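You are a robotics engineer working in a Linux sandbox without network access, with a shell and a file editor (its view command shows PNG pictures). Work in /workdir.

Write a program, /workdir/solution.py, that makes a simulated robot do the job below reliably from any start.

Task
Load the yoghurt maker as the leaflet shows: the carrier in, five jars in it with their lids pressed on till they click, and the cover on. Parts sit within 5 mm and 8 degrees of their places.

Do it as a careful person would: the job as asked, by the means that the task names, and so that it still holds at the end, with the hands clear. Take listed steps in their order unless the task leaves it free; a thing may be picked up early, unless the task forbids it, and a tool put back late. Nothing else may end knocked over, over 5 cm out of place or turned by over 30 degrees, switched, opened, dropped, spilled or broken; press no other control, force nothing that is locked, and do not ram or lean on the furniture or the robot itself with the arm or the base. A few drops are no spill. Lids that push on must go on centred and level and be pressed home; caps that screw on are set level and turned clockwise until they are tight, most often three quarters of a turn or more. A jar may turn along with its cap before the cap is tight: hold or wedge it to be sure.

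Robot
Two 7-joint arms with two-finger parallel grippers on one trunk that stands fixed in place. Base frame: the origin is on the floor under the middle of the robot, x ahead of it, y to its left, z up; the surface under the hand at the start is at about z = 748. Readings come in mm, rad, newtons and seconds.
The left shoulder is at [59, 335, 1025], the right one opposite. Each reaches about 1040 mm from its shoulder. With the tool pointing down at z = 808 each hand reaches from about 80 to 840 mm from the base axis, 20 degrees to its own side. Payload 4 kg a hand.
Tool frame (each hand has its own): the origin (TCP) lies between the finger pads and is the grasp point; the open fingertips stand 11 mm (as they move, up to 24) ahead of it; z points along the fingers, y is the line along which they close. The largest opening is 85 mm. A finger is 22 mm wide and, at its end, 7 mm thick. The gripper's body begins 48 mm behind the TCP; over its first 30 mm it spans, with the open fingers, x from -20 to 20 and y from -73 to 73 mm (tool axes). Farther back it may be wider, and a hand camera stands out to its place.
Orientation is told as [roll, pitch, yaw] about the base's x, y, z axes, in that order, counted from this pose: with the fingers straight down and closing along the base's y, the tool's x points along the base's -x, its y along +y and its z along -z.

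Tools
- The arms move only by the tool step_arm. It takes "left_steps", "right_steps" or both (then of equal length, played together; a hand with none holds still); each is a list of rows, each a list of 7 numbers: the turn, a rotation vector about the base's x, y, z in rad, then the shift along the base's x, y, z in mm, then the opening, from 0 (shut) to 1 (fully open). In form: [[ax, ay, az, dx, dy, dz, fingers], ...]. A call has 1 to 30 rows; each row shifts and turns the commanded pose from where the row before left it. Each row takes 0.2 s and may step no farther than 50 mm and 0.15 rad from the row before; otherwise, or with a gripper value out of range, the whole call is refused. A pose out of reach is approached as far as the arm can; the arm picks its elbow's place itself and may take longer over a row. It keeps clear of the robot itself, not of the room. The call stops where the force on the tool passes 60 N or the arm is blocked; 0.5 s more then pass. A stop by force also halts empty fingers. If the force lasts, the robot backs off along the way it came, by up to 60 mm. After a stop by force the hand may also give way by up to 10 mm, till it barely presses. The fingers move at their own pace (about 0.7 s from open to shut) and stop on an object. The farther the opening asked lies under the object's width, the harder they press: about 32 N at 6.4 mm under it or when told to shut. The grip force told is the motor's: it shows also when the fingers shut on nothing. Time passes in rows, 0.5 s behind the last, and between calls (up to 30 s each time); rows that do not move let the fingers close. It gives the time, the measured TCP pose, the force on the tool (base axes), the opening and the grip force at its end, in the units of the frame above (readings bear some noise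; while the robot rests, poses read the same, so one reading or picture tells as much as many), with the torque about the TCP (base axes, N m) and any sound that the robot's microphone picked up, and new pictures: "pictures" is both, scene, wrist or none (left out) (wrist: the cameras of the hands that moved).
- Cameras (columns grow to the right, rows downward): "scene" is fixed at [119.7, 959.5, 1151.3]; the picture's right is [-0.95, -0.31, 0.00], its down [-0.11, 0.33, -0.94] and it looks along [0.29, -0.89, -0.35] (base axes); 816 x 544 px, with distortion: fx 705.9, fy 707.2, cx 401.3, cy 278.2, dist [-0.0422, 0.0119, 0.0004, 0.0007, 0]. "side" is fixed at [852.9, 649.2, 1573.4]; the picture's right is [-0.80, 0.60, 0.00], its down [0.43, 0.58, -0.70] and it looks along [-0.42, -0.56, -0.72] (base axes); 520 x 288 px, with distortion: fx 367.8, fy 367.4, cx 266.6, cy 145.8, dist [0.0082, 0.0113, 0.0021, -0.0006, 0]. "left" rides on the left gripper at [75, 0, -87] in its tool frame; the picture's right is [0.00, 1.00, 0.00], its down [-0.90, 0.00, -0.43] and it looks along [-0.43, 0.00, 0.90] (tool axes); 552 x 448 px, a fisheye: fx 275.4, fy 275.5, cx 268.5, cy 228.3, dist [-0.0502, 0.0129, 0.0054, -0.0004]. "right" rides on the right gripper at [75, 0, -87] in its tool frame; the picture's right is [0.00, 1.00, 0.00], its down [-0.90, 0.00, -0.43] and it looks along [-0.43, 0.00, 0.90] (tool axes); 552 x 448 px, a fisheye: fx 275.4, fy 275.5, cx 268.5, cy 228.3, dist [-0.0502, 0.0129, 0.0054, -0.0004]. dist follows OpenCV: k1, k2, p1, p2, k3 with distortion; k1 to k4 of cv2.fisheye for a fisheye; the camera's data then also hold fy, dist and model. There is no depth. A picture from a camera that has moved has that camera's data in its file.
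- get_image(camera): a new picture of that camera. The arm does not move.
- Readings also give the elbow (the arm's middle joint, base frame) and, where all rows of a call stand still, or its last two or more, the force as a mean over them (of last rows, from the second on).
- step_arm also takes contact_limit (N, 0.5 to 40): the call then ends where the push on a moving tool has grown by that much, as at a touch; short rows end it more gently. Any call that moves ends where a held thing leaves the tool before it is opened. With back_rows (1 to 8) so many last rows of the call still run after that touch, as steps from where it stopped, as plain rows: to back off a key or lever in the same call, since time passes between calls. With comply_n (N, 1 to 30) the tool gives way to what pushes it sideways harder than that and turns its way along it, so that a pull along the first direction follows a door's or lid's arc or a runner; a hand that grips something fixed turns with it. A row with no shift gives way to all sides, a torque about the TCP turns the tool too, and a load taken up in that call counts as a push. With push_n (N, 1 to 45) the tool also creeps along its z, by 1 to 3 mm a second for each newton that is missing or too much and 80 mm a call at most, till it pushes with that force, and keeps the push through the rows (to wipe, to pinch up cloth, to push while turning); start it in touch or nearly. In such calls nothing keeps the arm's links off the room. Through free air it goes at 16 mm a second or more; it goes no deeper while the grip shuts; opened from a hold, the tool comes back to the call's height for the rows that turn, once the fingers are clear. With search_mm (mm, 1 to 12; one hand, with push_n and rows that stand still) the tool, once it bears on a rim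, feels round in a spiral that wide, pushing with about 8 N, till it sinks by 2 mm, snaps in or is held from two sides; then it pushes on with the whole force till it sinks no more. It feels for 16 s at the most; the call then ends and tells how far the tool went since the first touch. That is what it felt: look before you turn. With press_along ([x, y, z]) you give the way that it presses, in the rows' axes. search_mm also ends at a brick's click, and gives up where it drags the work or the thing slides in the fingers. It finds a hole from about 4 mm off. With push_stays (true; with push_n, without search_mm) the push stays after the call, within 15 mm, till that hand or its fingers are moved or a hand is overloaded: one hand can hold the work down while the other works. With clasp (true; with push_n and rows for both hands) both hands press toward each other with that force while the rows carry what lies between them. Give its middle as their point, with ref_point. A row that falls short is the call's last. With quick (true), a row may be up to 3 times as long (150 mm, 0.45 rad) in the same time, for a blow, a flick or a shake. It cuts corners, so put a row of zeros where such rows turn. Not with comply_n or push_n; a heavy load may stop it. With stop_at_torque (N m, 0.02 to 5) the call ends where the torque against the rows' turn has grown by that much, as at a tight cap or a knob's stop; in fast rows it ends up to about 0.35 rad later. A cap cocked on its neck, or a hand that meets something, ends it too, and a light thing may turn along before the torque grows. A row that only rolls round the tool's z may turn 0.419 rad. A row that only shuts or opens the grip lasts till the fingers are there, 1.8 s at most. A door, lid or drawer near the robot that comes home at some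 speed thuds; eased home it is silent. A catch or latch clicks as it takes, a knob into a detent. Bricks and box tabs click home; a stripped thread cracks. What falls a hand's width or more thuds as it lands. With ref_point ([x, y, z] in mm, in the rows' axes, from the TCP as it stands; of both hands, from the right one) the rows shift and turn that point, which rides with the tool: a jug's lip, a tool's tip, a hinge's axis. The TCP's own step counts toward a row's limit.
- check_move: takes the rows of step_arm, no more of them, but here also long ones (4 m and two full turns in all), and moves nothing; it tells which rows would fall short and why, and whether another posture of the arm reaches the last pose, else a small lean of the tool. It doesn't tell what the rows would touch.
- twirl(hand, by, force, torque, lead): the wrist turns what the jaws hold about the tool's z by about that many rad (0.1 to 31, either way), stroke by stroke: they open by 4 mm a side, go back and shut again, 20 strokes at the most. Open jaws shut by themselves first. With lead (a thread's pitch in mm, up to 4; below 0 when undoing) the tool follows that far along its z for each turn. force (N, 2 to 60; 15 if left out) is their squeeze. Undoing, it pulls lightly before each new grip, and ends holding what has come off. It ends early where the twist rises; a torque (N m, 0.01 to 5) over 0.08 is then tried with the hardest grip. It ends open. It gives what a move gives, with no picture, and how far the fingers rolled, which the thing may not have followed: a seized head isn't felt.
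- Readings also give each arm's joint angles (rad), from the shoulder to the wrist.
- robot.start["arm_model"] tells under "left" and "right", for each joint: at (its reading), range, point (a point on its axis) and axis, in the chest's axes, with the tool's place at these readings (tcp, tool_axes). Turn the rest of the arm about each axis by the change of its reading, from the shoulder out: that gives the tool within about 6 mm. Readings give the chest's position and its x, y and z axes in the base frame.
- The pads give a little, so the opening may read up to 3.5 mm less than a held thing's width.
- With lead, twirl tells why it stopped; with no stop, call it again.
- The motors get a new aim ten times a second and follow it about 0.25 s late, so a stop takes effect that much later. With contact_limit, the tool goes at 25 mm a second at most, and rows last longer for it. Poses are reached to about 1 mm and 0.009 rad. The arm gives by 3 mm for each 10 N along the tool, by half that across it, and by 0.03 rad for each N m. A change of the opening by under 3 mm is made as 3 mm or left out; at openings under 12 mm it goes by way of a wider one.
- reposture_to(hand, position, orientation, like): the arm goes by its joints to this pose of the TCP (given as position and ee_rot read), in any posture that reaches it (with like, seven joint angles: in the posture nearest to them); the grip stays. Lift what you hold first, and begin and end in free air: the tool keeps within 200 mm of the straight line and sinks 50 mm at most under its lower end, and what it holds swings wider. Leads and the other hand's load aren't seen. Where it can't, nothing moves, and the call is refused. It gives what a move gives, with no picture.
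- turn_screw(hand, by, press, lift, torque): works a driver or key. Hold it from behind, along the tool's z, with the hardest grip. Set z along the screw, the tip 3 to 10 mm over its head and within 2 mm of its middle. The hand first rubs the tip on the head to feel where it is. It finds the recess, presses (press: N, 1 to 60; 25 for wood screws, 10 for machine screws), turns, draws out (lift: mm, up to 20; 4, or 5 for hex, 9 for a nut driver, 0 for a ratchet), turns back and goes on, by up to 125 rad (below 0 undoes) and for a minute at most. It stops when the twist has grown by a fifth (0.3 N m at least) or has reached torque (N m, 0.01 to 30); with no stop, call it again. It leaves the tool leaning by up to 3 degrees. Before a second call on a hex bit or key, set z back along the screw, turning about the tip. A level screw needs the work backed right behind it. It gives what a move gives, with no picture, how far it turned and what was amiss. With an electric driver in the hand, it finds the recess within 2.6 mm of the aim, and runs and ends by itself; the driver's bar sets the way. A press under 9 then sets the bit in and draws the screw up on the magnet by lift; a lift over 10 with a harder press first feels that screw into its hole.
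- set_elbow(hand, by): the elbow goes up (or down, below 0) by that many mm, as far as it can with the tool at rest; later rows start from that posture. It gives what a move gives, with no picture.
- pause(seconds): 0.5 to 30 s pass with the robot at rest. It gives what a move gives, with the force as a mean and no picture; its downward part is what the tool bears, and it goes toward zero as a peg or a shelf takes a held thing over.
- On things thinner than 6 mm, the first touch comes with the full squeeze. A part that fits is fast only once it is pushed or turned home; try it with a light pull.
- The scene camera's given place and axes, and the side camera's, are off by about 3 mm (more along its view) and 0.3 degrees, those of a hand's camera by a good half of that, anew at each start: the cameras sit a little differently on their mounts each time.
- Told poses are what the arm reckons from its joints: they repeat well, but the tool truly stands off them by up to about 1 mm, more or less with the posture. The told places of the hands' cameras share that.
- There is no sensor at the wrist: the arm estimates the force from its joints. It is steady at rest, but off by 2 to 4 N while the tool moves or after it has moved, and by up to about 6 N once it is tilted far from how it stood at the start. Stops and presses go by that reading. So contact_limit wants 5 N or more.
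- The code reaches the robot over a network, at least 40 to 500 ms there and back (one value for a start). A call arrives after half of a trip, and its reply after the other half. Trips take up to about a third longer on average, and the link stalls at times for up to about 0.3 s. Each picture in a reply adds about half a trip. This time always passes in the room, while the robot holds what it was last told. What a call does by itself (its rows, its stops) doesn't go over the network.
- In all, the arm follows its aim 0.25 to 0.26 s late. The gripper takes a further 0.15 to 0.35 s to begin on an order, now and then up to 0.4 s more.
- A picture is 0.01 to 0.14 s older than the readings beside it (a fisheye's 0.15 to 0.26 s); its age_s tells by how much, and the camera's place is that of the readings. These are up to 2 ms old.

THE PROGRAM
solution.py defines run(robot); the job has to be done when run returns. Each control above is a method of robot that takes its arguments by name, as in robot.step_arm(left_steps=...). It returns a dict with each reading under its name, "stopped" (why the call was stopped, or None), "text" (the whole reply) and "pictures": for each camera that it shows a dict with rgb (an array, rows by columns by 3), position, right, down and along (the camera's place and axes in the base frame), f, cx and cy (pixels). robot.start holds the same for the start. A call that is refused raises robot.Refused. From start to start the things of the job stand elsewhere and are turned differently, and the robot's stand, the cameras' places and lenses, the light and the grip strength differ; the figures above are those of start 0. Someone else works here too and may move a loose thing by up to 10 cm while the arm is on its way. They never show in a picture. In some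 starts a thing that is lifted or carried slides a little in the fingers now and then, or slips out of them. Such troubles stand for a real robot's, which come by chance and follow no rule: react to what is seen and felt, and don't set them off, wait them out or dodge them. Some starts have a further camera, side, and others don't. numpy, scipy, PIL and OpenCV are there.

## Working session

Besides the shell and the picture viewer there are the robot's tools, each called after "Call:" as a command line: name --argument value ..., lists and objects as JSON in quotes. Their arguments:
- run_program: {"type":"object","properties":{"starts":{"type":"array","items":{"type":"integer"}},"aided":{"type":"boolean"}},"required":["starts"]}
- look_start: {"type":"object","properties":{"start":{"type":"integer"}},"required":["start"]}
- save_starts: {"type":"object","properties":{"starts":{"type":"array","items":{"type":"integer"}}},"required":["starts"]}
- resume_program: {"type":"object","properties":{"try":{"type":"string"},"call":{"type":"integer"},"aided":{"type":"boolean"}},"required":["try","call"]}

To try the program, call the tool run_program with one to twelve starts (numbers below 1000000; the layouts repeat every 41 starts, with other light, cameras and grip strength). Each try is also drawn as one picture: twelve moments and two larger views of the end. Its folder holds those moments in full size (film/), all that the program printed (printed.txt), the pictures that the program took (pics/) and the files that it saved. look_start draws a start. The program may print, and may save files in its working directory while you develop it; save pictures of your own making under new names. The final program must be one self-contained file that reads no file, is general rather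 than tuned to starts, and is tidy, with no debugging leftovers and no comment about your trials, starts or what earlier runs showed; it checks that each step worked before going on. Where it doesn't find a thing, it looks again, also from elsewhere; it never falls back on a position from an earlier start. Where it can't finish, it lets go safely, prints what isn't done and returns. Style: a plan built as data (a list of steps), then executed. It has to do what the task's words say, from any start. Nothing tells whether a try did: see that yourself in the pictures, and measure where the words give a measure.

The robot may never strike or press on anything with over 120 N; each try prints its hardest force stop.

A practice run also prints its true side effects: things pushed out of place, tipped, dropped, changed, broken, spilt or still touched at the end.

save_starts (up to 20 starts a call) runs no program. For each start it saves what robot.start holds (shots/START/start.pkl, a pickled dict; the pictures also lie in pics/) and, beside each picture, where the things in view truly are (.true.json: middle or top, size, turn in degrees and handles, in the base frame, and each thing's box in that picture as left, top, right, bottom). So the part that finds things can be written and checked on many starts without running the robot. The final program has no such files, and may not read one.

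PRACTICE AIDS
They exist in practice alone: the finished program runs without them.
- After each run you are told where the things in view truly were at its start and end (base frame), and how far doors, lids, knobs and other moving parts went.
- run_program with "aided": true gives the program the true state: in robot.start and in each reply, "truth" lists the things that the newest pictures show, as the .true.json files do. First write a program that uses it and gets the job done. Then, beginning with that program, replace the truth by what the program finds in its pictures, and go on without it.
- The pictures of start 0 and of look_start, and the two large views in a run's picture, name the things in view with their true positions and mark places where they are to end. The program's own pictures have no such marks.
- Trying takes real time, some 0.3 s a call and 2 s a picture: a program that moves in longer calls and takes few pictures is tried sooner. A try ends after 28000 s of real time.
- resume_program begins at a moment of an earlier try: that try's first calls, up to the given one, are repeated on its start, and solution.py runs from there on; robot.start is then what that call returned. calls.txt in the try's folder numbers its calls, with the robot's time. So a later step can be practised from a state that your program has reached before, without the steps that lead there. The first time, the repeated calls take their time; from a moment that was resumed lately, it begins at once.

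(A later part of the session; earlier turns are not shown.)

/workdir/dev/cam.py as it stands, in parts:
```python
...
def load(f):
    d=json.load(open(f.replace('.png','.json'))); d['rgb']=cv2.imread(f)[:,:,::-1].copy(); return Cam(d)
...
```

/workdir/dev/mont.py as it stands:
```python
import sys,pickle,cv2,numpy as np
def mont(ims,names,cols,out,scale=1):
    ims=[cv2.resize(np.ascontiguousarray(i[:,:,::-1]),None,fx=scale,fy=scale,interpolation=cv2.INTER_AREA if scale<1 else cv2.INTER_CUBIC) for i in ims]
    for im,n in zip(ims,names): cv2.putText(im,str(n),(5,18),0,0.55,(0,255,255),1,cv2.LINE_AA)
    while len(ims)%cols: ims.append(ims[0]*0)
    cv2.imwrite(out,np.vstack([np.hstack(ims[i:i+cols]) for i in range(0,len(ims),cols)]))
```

```bash
cd /workdir; python3 - <<'E'
import pickle,numpy as np,sys
np.set_printoptions(precision=2,suppress=True,linewidth=200)
for s in range(41):
    st=pickle.load(open(f'shots/{s}/start.pkl','rb'))
    for h in ('left','right'):
        q=np.array(st[h+'_joint angles'])
        if abs(q[6]-2.5)>0.5 or abs(q[2])>1.3 or abs(q[4])>1 or q[1]<0: print(s,h,q,st[h+'_position'],st[h+'_ee_rot'],st[h+'_elbow'])
E
cat > dev/data.py <<'E'
import pickle,glob,cv2,os,numpy as np
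def entries(run):
    L=pickle.load(open(f'{run}/log.pkl','rb')); files={}
    for e in L:
        c=e['cam']
        if c not in files: files[c]=sorted(glob.glob(f'{run}/pics/*_{c}.png'),key=lambda f:int(os.path.basename(f).split('_')[0]))
        e['file']=files[c].pop(0)
    return L
def rgb(e): return cv2.imread(e['file'])[:,:,::-1].copy()
E
python3 - <<'E'
import sys; sys.path.insert(0,'/workdir/dev')
from mont import *; from data import *
L=[e for e in entries('runs/008_start50') if e['note']=='survey']
C=[e for r in (50,60,77,80) for e in entries(f'runs/008_start{r}') if 'close' in e['note']]
idx=[0,2,6,8,9,10,21,23]
print([(i,e['file'][10:]) for i,e in enumerate(C)])
E2=L[:4]+L[4:8]+[C[i] for i in (0,2,6,9,11,18,23,27)]
mont([rgb(e) for e in E2],[e['file'][9:] for e in E2],4,'v/a.png',0.8)
E
```

```text
4 left [-0.81  0.67 -1.56  1.59  0.67  1.55  2.37] [451.5, 302.3, 1045.2] [0.0, 0.0, 0.002] [229.2, 525.1, 1358.1]
6 left [ 0.61  0.36  1.03  1.36 -0.3   1.59 -2.76] [483.5, 361.7, 1112.3] [0.001, 0.0, 0.002] [189.0, 250.2, 1417.0]
10 left [ 0.41  0.55  1.06  1.44 -0.48  1.43 -2.48] [518.4, 436.0, 1025.9] [0.0, 0.0, -0.002] [269.1, 249.9, 1380.9]
11 left [-0.81  0.67 -1.54  1.61  0.67  1.52  2.38] [452.3, 301.8, 1037.9] [0.0, 0.0, 0.002] [228.1, 522.0, 1358.9]
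13 left [ 0.35  0.38  0.65  1.45 -0.23  1.39 -2.84] [507.3, 368.9, 1047.2] [-0.002, -0.002, 0.002] [210.1, 283.1, 1415.0]
17 right [ 0.41  0.55  0.97  1.37 -0.45  1.45 -2.6 ] [538.9, -404.2, 1032.0] [0.0, -0.002, 0.002] [268.1, -249.1, 1381.0]
19 left [ 2.33 -0.65  1.49  1.47  0.65  1.7   2.38] [462.9, 285.1, 1098.2] [0.0, -0.002, 0.002] [239.8, 502.9, 1363.0]
23 left [-0.8   0.45 -1.32  1.47  0.43  1.56  2.64] [447.6, 307.9, 1096.5] [0.0, 0.0, 0.0] [175.0, 462.8, 1407.1]
24 left [-0.81  0.68 -1.71  1.42  0.69  1.78  2.37] [446.2, 310.3, 1115.7] [0.0, 0.0, 0.0] [229.0, 527.1, 1356.0]
25 left [ 0.54  0.57  1.2   1.53 -0.53  1.41 -2.44] [504.2, 415.4, 1011.8] [0.0, 0.0, -0.001] [263.9, 220.1, 1375.9]
30 left [ 0.03  0.31  0.6   1.48 -0.18  1.41 -2.57] [456.0, 494.6, 1063.5] [0.0, 0.0, 0.0] [191.9, 332.0, 1424.1]
34 left [-0.72  0.6  -1.36  1.61  0.59  1.43  2.44] [461.9, 286.6, 1023.9] [0.0, 0.002, 0.002] [226.9, 491.0, 1376.0]
36 left [ 0.58  0.4   1.19  1.51 -0.37  1.49 -2.53] [466.1, 419.5, 1071.7] [0.0, 0.0, 0.0] [205.9, 244.8, 1410.0]
37 right [ 2.03 -0.57  1.38  1.54  0.57  1.7   2.54] [421.2, -343.0, 1115.1] [-0.004, -0.002, 0.002] [167.9, -525.0, 1381.9]
[(0, 'tart50/pics/020_left.png'), (1, 'tart50/pics/024_left.png'), (2, 'tart50/pics/027_left.png'), (3, 'tart50/pics/031_left.png'), (4, 'tart50/pics/034_left.png'), (5, 'tart50/pics/038_left.png'), (6, 'tart50/pics/043_right.png'), (7, 'tart50/pics/047_right.png'), (8, 'tart50/pics/050_right.png'), (9, 'tart60/pics/020_left.png'), (10, 'tart60/pics/024_left.png'), (11, 'tart60/pics/027_left.png'), (12, 'tart60/pics/032_right.png'), (13, 'tart60/pics/036_right.png'), (14, 'tart60/pics/039_right.png'), (15, 'tart60/pics/043_right.png'), (16, 'tart60/pics/046_right.png'), (17, 'tart60/pics/049_right.png'), (18, 'tart77/pics/020_left.png'),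 (19, 'tart77/pics/024_left.png'), (20, 'tart77/pics/027_left.png'), (21, 'tart77/pics/031_left.png'), (22, 'tart77/pics/034_left.png'), (23, 'tart77/pics/038_left.png'), (24, 'tart77/pics/043_right.png'), (25, 'tart77/pics/046_right.png'), (26, 'tart77/pics/049_right.png'), (27, 'tart80/pics/020_left.png'), (28, 'tart80/pics/024_left.png'), (29, 'tart80/pics/027_left.png'), (30, 'tart80/pics/032_right.png'), (31, 'tart80/pics/036_right.png'), (32, 'tart80/pics/039_right.png')]
```

View /workdir/v/a.png

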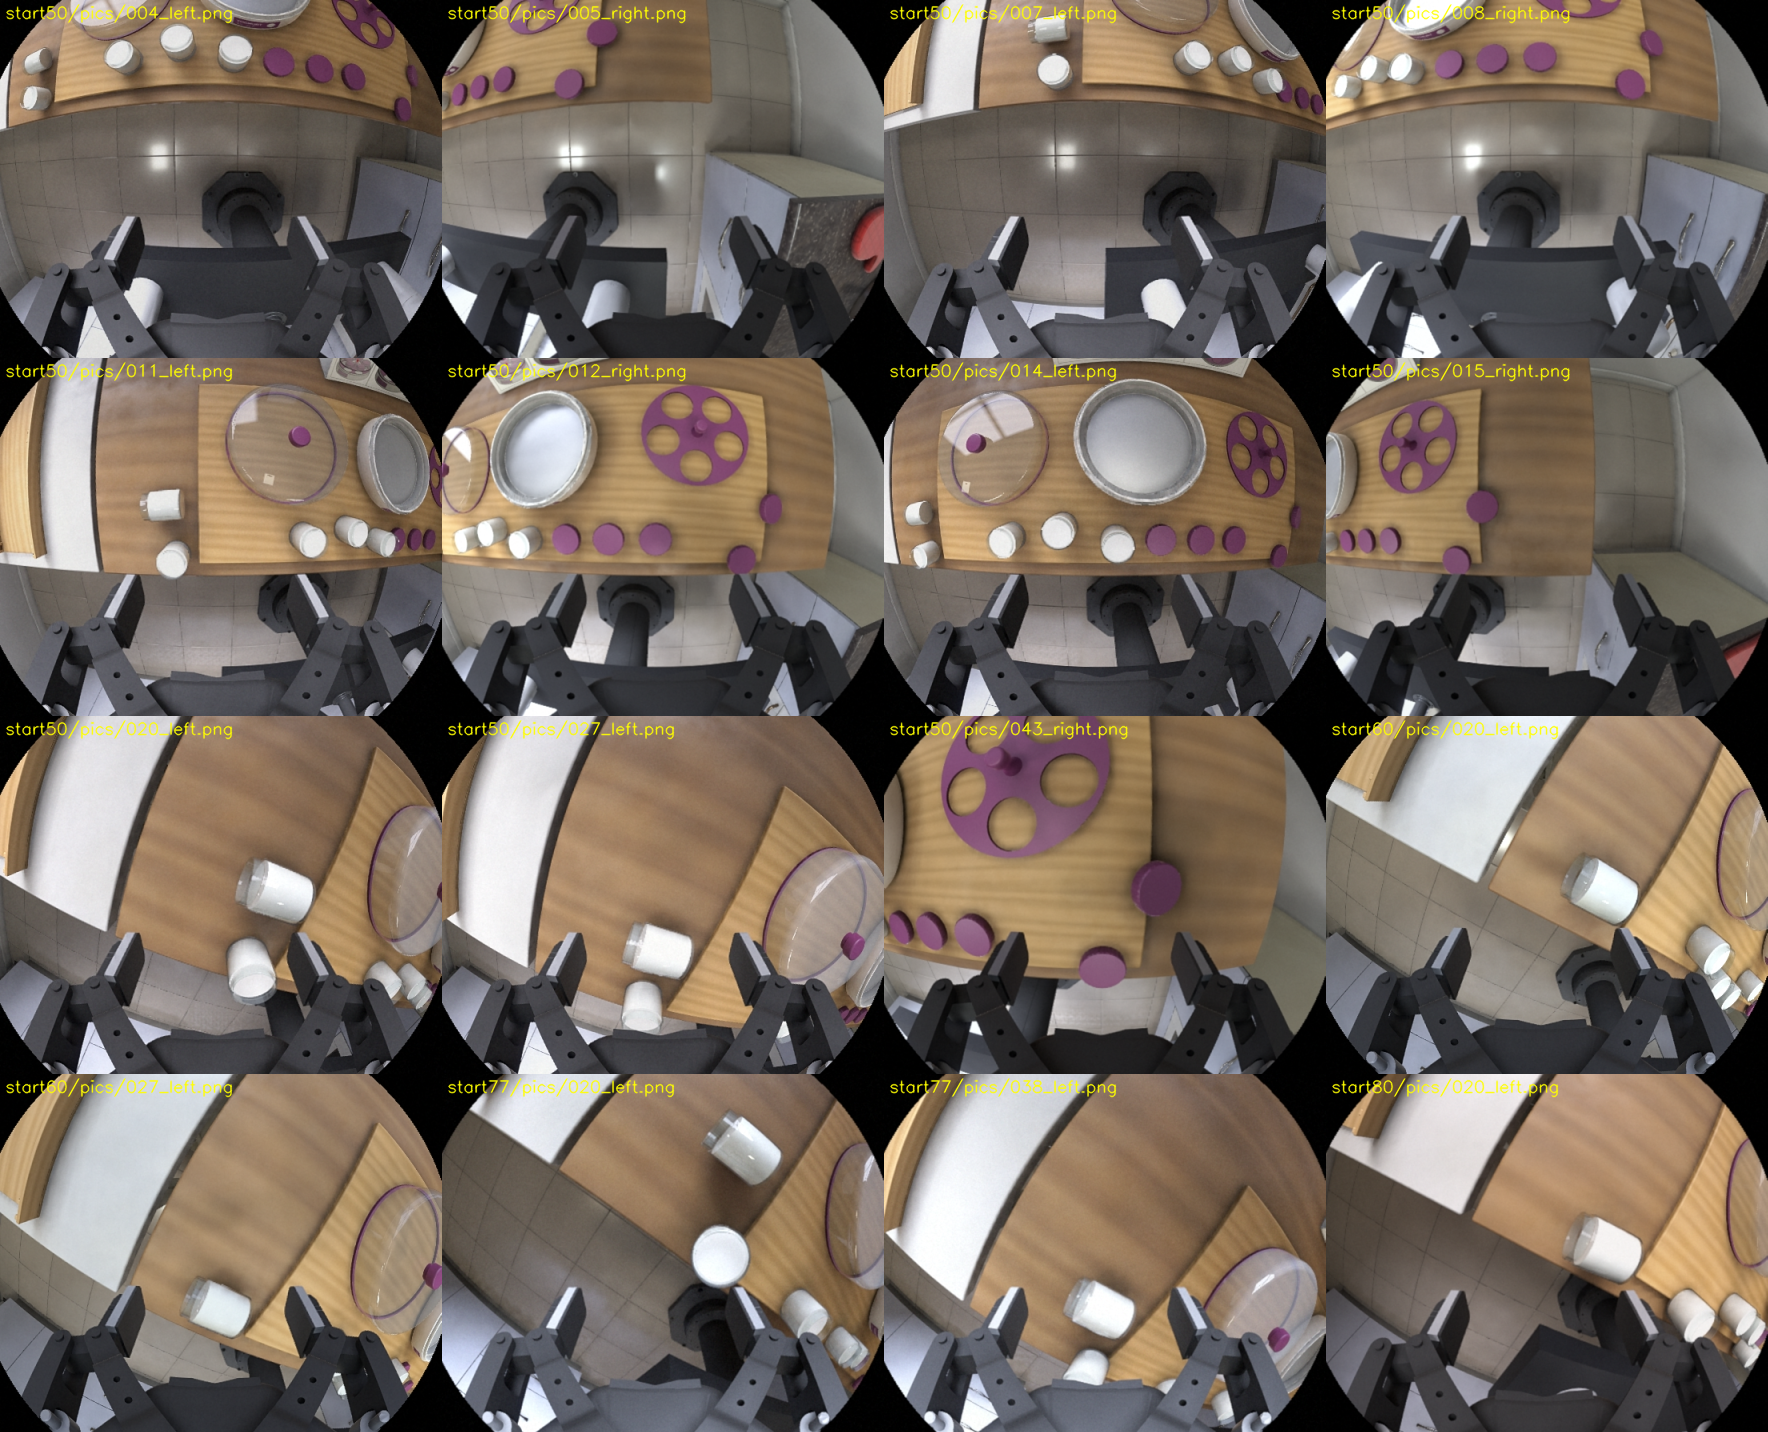

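```bash
cd /workdir && ls && ls dev runs && wc -l dev/*.py && cat dev/cam.py dev/data.py dev/rec.py dev/xlib.py dev/mont.py dev/p.sh tr.py
```

```text
dev
pics
runs
shots
solution.py
st.py
start0
tr.py
v
dev:
cam.py
data.py
e1.py
e2.py
e3.py
e4.py
mont.py
p.sh
prof.py
rec.py
xlib.py

runs:
004_start9
005_start0
006_start26
007_start26
008_start44
008_start50
008_start57
008_start58
008_start60
008_start64
008_start70
008_start76
008_start77
008_start78
008_start80
008_start81
   28 dev/cam.py
    9 dev/data.py
   26 dev/e1.py
   62 dev/e2.py
   25 dev/e3.py
   28 dev/e4.py
    6 dev/mont.py
   18 dev/prof.py
   20 dev/rec.py
   26 dev/xlib.py
  248 total
import numpy as np, cv2, json
class Cam:
    def __init__(s,d):
        s.p=np.array(d['position'],float); s.A=np.array([d['right'],d['down'],d['along']],float)
        s.f=np.array([d['f'],d.get('fy',d['f'])]); s.c=np.array([d['cx'],d['cy']]); s.k=np.array(d.get('dist',[0]*5),float); s.fish=d.get('model')=='fisheye'
        s.rgb=d.get('rgb')
    def proj(s,P):
        q=(np.asarray(P,float)-s.p)@s.A.T
        if s.fish:
            r=np.hypot(q[...,0],q[...,1])+1e-9; t=np.arctan2(r,q[...,2]); t2=t*t; k=s.k
            td=t*(1+t2*(k[0]+t2*(k[1]+t2*(k[2]+t2*k[3]))))
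            return q[...,:2]*(td/r)[...,None]*s.f+s.c
        x=q[...,0]/q[...,2]; y=q[...,1]/q[...,2]; r2=x*x+y*y; k=s.k; g=1+r2*(k[0]+r2*(k[1]+r2*k[4]))
        return np.stack([x*g+2*k[2]*x*y+k[3]*(r2+2*x*x), y*g+k[2]*(r2+2*y*y)+2*k[3]*x*y],-1)*s.f+s.c
    def ray(s,uv):
        m=(np.asarray(uv,float)-s.c)/s.f; td=np.linalg.norm(m,axis=-1)+1e-9; t=td.copy(); k=s.k
        for _ in range(8):
            t2=t*t; t=td/(1+t2*(k[0]+t2*(k[1]+t2*(k[2]+t2*k[3]))))
        q=np.concatenate([m*(np.sin(t)/td)[...,None],np.cos(t)[...,None]],-1)
        return q@s.A
def load(f):
    d=json.load(open(f.replace('.png','.json'))); d['rgb']=cv2.imread(f)[:,:,::-1].copy(); return Cam(d)
def plane(cam,o,ex,ey,w,h,res):
    u,v=np.meshgrid((np.arange(int(w/res))+.5)*res-w/2,(np.arange(int(h/res))+.5)*res-h/2)
    P=np.array(o)+u[...,None]*np.array(ex)+v[...,None]*np.array(ey)
    m=cam.proj(P).astype(np.float32)
    return cv2.remap(cam.rgb,m[...,0],m[...,1],cv2.INTER_CUBIC)
def save(n,im): cv2.imwrite(n,im[:,:,::-1])
import pickle,glob,cv2,os,numpy as np
def entries(run):
    L=pickle.load(open(f'{run}/log.pkl','rb')); files={}
    for e in L:
        c=e['cam']
        if c not in files: files[c]=sorted(glob.glob(f'{run}/pics/*_{c}.png'),key=lambda f:int(os.path.basename(f).split('_')[0]))
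        e['file']=files[c].pop(0)
    return L
def rgb(e): return cv2.imread(e['file'])[:,:,::-1].copy()
class Recorder:
    def __init__(s, robot):
        s._r = robot; s.start = robot.start; s.Refused = robot.Refused; s.log = []; s.note = ''; s.n = 0
        s.state = {k: v for k, v in robot.start.items() if k not in ('pictures', 'truth', 'arm_model', 'text')}
        s._pics(robot.start, 'start')
    def _pics(s, r, note):
        for c, p in (r.get('pictures') or {}).items():
            s.log.append(dict(cam=c, pic={k: v for k, v in p.items() if k != 'rgb'}, state=dict(s.state), truth=r.get('truth'), note=note))
    def __getattr__(s, name):
        f = getattr(s._r, name)
        def call(*a, **k):
            r = f(*a, **k); s.n += 1
            if 'left_position' in r:
                s.state = {k: v for k, v in r.items() if k not in ('pictures', 'truth', 'text')}
            s._pics(r, s.note)
            return r
        return call
    def dump(s):
        import pickle
        pickle.dump(s.log, open('log.pkl', 'wb'))
import numpy as np, pickle
from scipy.spatial.transform import Rotation as Rot
R0 = np.diag([-1.0, 1.0, -1.0])
def rot_of(rpy): return Rot.from_euler('xyz', rpy).as_matrix() @ R0
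def orient(heading, lean):
    """camera on the side `heading` (deg), fingers lean toward it by lean (deg)"""
    return Rot.from_euler('z', heading, degrees=True).as_matrix() @ Rot.from_euler('y', -lean, degrees=True).as_matrix() @ np.diag([1.0,-1.0,-1.0])
class X:
    def __init__(s, robot):
        s.r=robot; s.last=robot.start; s.g={'left':1.0,'right':1.0}; s.n=0
    def pose(s,h): return np.array(s.last[h+'_position']), rot_of(s.last[h+'_ee_rot'])
    def rows(s,h,p,R,g=None,step=40,astep=0.14,p0=None,Ra=None):
        if p0 is None: p0,Ra=s.pose(h)
        if g is not None: s.g[h]=g
        rv=Rot.from_matrix(R@Ra.T).as_rotvec(); d=np.array(p)-p0
        n=int(max(1,np.ceil(np.linalg.norm(d)/step),np.ceil(np.linalg.norm(rv)/astep)))
        return [list(rv/n)+list(d/n)+[s.g[h]]]*n
    def go(s,h,p,R,g=None,step=40,**kw):
        rows=s.rows(h,p,R,g,step)
        for i in range(0,len(rows),30):
            s.last=s.r.step_arm(**{h+'_steps':rows[i:i+30]},**kw)
        pp,RR=s.pose(h)
        print(h,'go',np.round(p,1),'err',np.round(pp-p,1),np.round(Rot.from_matrix(RR@R.T).as_rotvec(),3),'F',s.last[h+'_ft_force'],'gap',s.last[h+'_finger_gap'],s.last[h+'_grasp_force'],s.last['stopped'],'t',s.last['clock'])
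        return s.last
    def pic(s,c):
        r=s.r.get_image(camera=c); return r
import sys,pickle,cv2,numpy as np
def mont(ims,names,cols,out,scale=1):
    ims=[cv2.resize(np.ascontiguousarray(i[:,:,::-1]),None,fx=scale,fy=scale,interpolation=cv2.INTER_AREA if scale<1 else cv2.INTER_CUBIC) for i in ims]
    for im,n in zip(ims,names): cv2.putText(im,str(n),(5,18),0,0.55,(0,255,255),1,cv2.LINE_AA)
    while len(ims)%cols: ims.append(ims[0]*0)
    cv2.imwrite(out,np.vstack([np.hstack(ims[i:i+cols]) for i in range(0,len(ims),cols)]))
sed -e 's/stopped in row \([0-9]*\) ([a-z]* hand): the force on the tool changed by as much as was asked; the commanded pose now lies on the row.s line, as far along as the tool got/CONTACT\1/g' $1/printed.txt
import json,glob,sys,pickle
def truth(s):
    T={}
    for f in sorted(glob.glob(f'shots/{s}/pics/*.true.json')):
        for t in json.load(open(f))['things']:
            T[(t['name'],tuple(t['centre']))]=t
    return sorted(T.values(),key=lambda t:(t['name'],t['centre'][1]))
if __name__=='__main__':
  for s in sys.argv[1:]:
    st=pickle.load(open(f'shots/{s}/start.pkl','rb'))
    print('---',s,list(st['pictures']),st['left_position'],st['right_position'],st['chest position'],st['pictures']['scene']['position'], [st['pictures'][k]['rgb'].shape[:2] for k in st['pictures']],st['pictures']['left']['f'])
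    for t in truth(s):
        print('  ',t['name'][-10:],[int(v) for v in t['centre']],[int(v) for v in t['size']],int(t['yaw']),t['tilt'],[int(v) for v in t['foot_top_z']])
```

```bash
cd /workdir && cat dev/e4.py; cat dev/e3.py | head -150; cat start0/pics/000_left.json; ls start0/pics
```

```text
def run(robot):
    robot=Recorder(robot); x=X(robot); Z=np.array([0,0,1.])
    g=lambda n:[t for t in T if t['name'].endswith(n)]
    def both(pl,Rl,pr,Rr,n=None):
        a=x.rows('left',pl,Rl); b=x.rows('right',pr,Rr); n=max(len(a),len(b))
        a=[list(np.array(a[0][:6])*len(a)/n)+[1]]*n+[[0]*6+[1]]; b=[list(np.array(b[0][:6])*len(b)/n)+[1]]*n+[[0]*6+[1]]
        x.last=robot.step_arm(left_steps=a,right_steps=b)
        print(x.last['left_position'],x.last['right_position'],x.last['left_joint angles'],x.last['right_joint angles'],x.last['stopped'])
    both([450,300,1050],orient(-90,0),[450,-300,1050],orient(90,0))
    T={}
    robot.note='survey'
    for i,(px,yl,yr) in enumerate([(380,160,-440),(380,480,-120),(600,480,-120),(600,160,-440)]):
        both([px,yl,1040],orient(0,12),[px,yr,1040],orient(0,12))
        for h in ('left','right'):
            for t in x.pic(h)['truth']: T[(t['name'],tuple(np.round(np.array(t['centre'])/20)))]=t
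    T=list(T.values())
    both([450,450,1030],orient(0,0),[450,-450,1030],orient(0,0))
    S={'left':np.array([59,335.]),'right':np.array([59,-335.])}
    for h,n in (('left','jar'),('right','lid')):
        todo=[t for t in g(n) if t['tilt']>0 or t['foot_top_z'][0]<755]
        for t in todo[:2]:
            c=np.array(t['centre'],float); d=c[:2]-S[h]; hd=np.degrees(np.arctan2(d[1],d[0]))
            robot.note=n+' close'
            for dh,lean,off in ((0,5,(0,-60)),(0,5,(0,60)),(0,5,(70,0))):
                R=orient(hd+dh,lean); o=orient(hd,0)@np.array([off[0],off[1],0])
                x.go(h,[c[0]+o[0],c[1]+o[1],885],R); x.last=robot.step_arm(**{h+'_steps':[[0]*6+[1]]}); x.pic(h)
        x.go(h,[450,450*np.sign(S[h][1]),1030],orient(0,0))
    robot.dump()
def run(robot):
    x=X(robot); Z=np.array([0,0,1.]); h='right'
    def rep(tag):
        r=x.last; print(tag,r[h+'_position'],r[h+'_ft_force'],r[h+'_finger_gap'],r['clock'],[l for l in r['text'].split('\n') if not l.startswith(('left_','right_','chest','clock','right joints'))],[k for k in r if 'sound' in k or 'heard' in k])
    def show(near):
        T=x.pic(h)['truth']; print([(t['name'][-3:],t['centre'],t['tilt'],t['foot_top_z']) for t in T if np.linalg.norm(np.array(t['centre'][:2])-near[:2])<15])
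    for J,lean,mode in (([659,72,856],15,0),([654,-1,856],30,1),([594,101,856],0,2)):
        J=np.array(J,float); R=orient(25,lean)
        tip=R@np.array([0,0,24.])+R@np.array([-11.,0,0])*(lean>0)
        x.go(h,J+Z*90,R,0); x.go(h,J-tip+Z*8,R); 
        x.go(h,J-tip-Z*8,R,step=4,contact_limit=6); rep('touch'); show(J)
        if mode==0:
            for f in (12,16,20,24,28,32,36,40):
                x.last=robot.step_arm(right_steps=[[0]*7]*5,push_n=f,press_along=[0,0,-1]); rep(f'push {f}')
                if 'click' in x.last['text']: break
        elif mode==1:
            for k in range(16):
                x.last=robot.step_arm(right_steps=[[0,0,0,0,0,-2,0],[0]*7]); rep('step')
                if 'click' in x.last['text'] or x.last['right_ft_force'][2]>40: break
        else:
            x.last=robot.step_arm(right_steps=[[0]*7]*10,push_n=35,press_along=[0,0,-1]); rep('push35')
        show(J)
        x.last=robot.step_arm(right_steps=[[0,0,0,0,0,15,0]]*3); rep('up'); show(J)
        x.go(h,J-tip+Z*8,R); x.go(h,J-tip-Z*8,R,step=4,contact_limit=6); rep('touch2')
        x.last=robot.step_arm(right_steps=[[0,0,0,0,0,15,0]]*3); rep('up')
{"position": [434.5, 190.5, 1138.0], "right": [0.0009, 1.0, 0.0016], "down": [0.9016, -0.0015, 0.4326], "along": [0.4326, 0.001, -0.9016], "f": 275.4, "cx": 268.5, "cy": 228.3, "fy": 275.5, "dist": [-0.0502, 0.0129, 0.0054, -0.0004], "model": "fisheye", "age_s": 0.183}000_left.json
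000_left.png
000_right.json
000_right.png
000_scene.json
000_scene.png
000_side.json
000_side.png
```

View /workdir/start0/pics/000_scene.png

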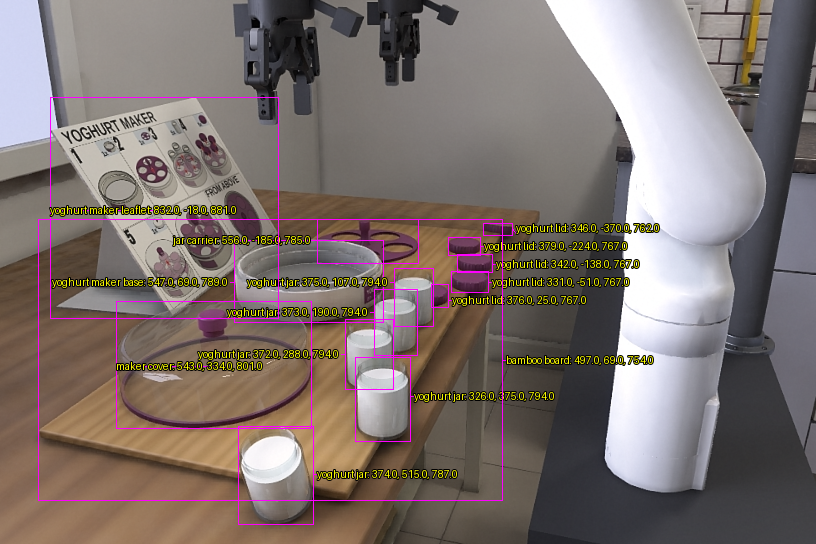

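```bash
cd /workdir && ls v | head -80; ls runs/005_start0/pics; python3 - <<'E'
import sys; sys.path.insert(0,'dev')
from data import *; from mont import mont
L=entries('runs/008_start58')
S=[e for e in L if e['note']=='survey']
mont([rgb(e) for e in S],[e['cam']+str(np.round(e['pic']['position'])) for e in S],3,'v/a.png',1)
print(S[0]['truth'][0])
E
```

```text
a.png
all.png
leaf.png
000_left.json
000_left.png
000_right.json
000_right.png
000_scene.json
000_scene.png
000_side.json
000_side.png
009_left.json
009_left.png
012_left.json
012_left.png
014_left.json
014_left.png
016_left.json
016_left.png
019_left.json
019_left.png
022_left.json
022_left.png
024_left.json
024_left.png
027_left.json
027_left.png
029_left.json
029_left.png
031_right.json
031_right.png
034_right.json
034_right.png
036_right.json
036_right.png
037_scene.json
037_scene.png
{'name': 'yoghurt maker base', 'centre': [741.0, -98.0, 789.0], 'size': [216.0, 216.0, 58.0], 'yaw': -90.0, 'tilt': 0, 'foot_top_z': [760.0, 818.0]}
```

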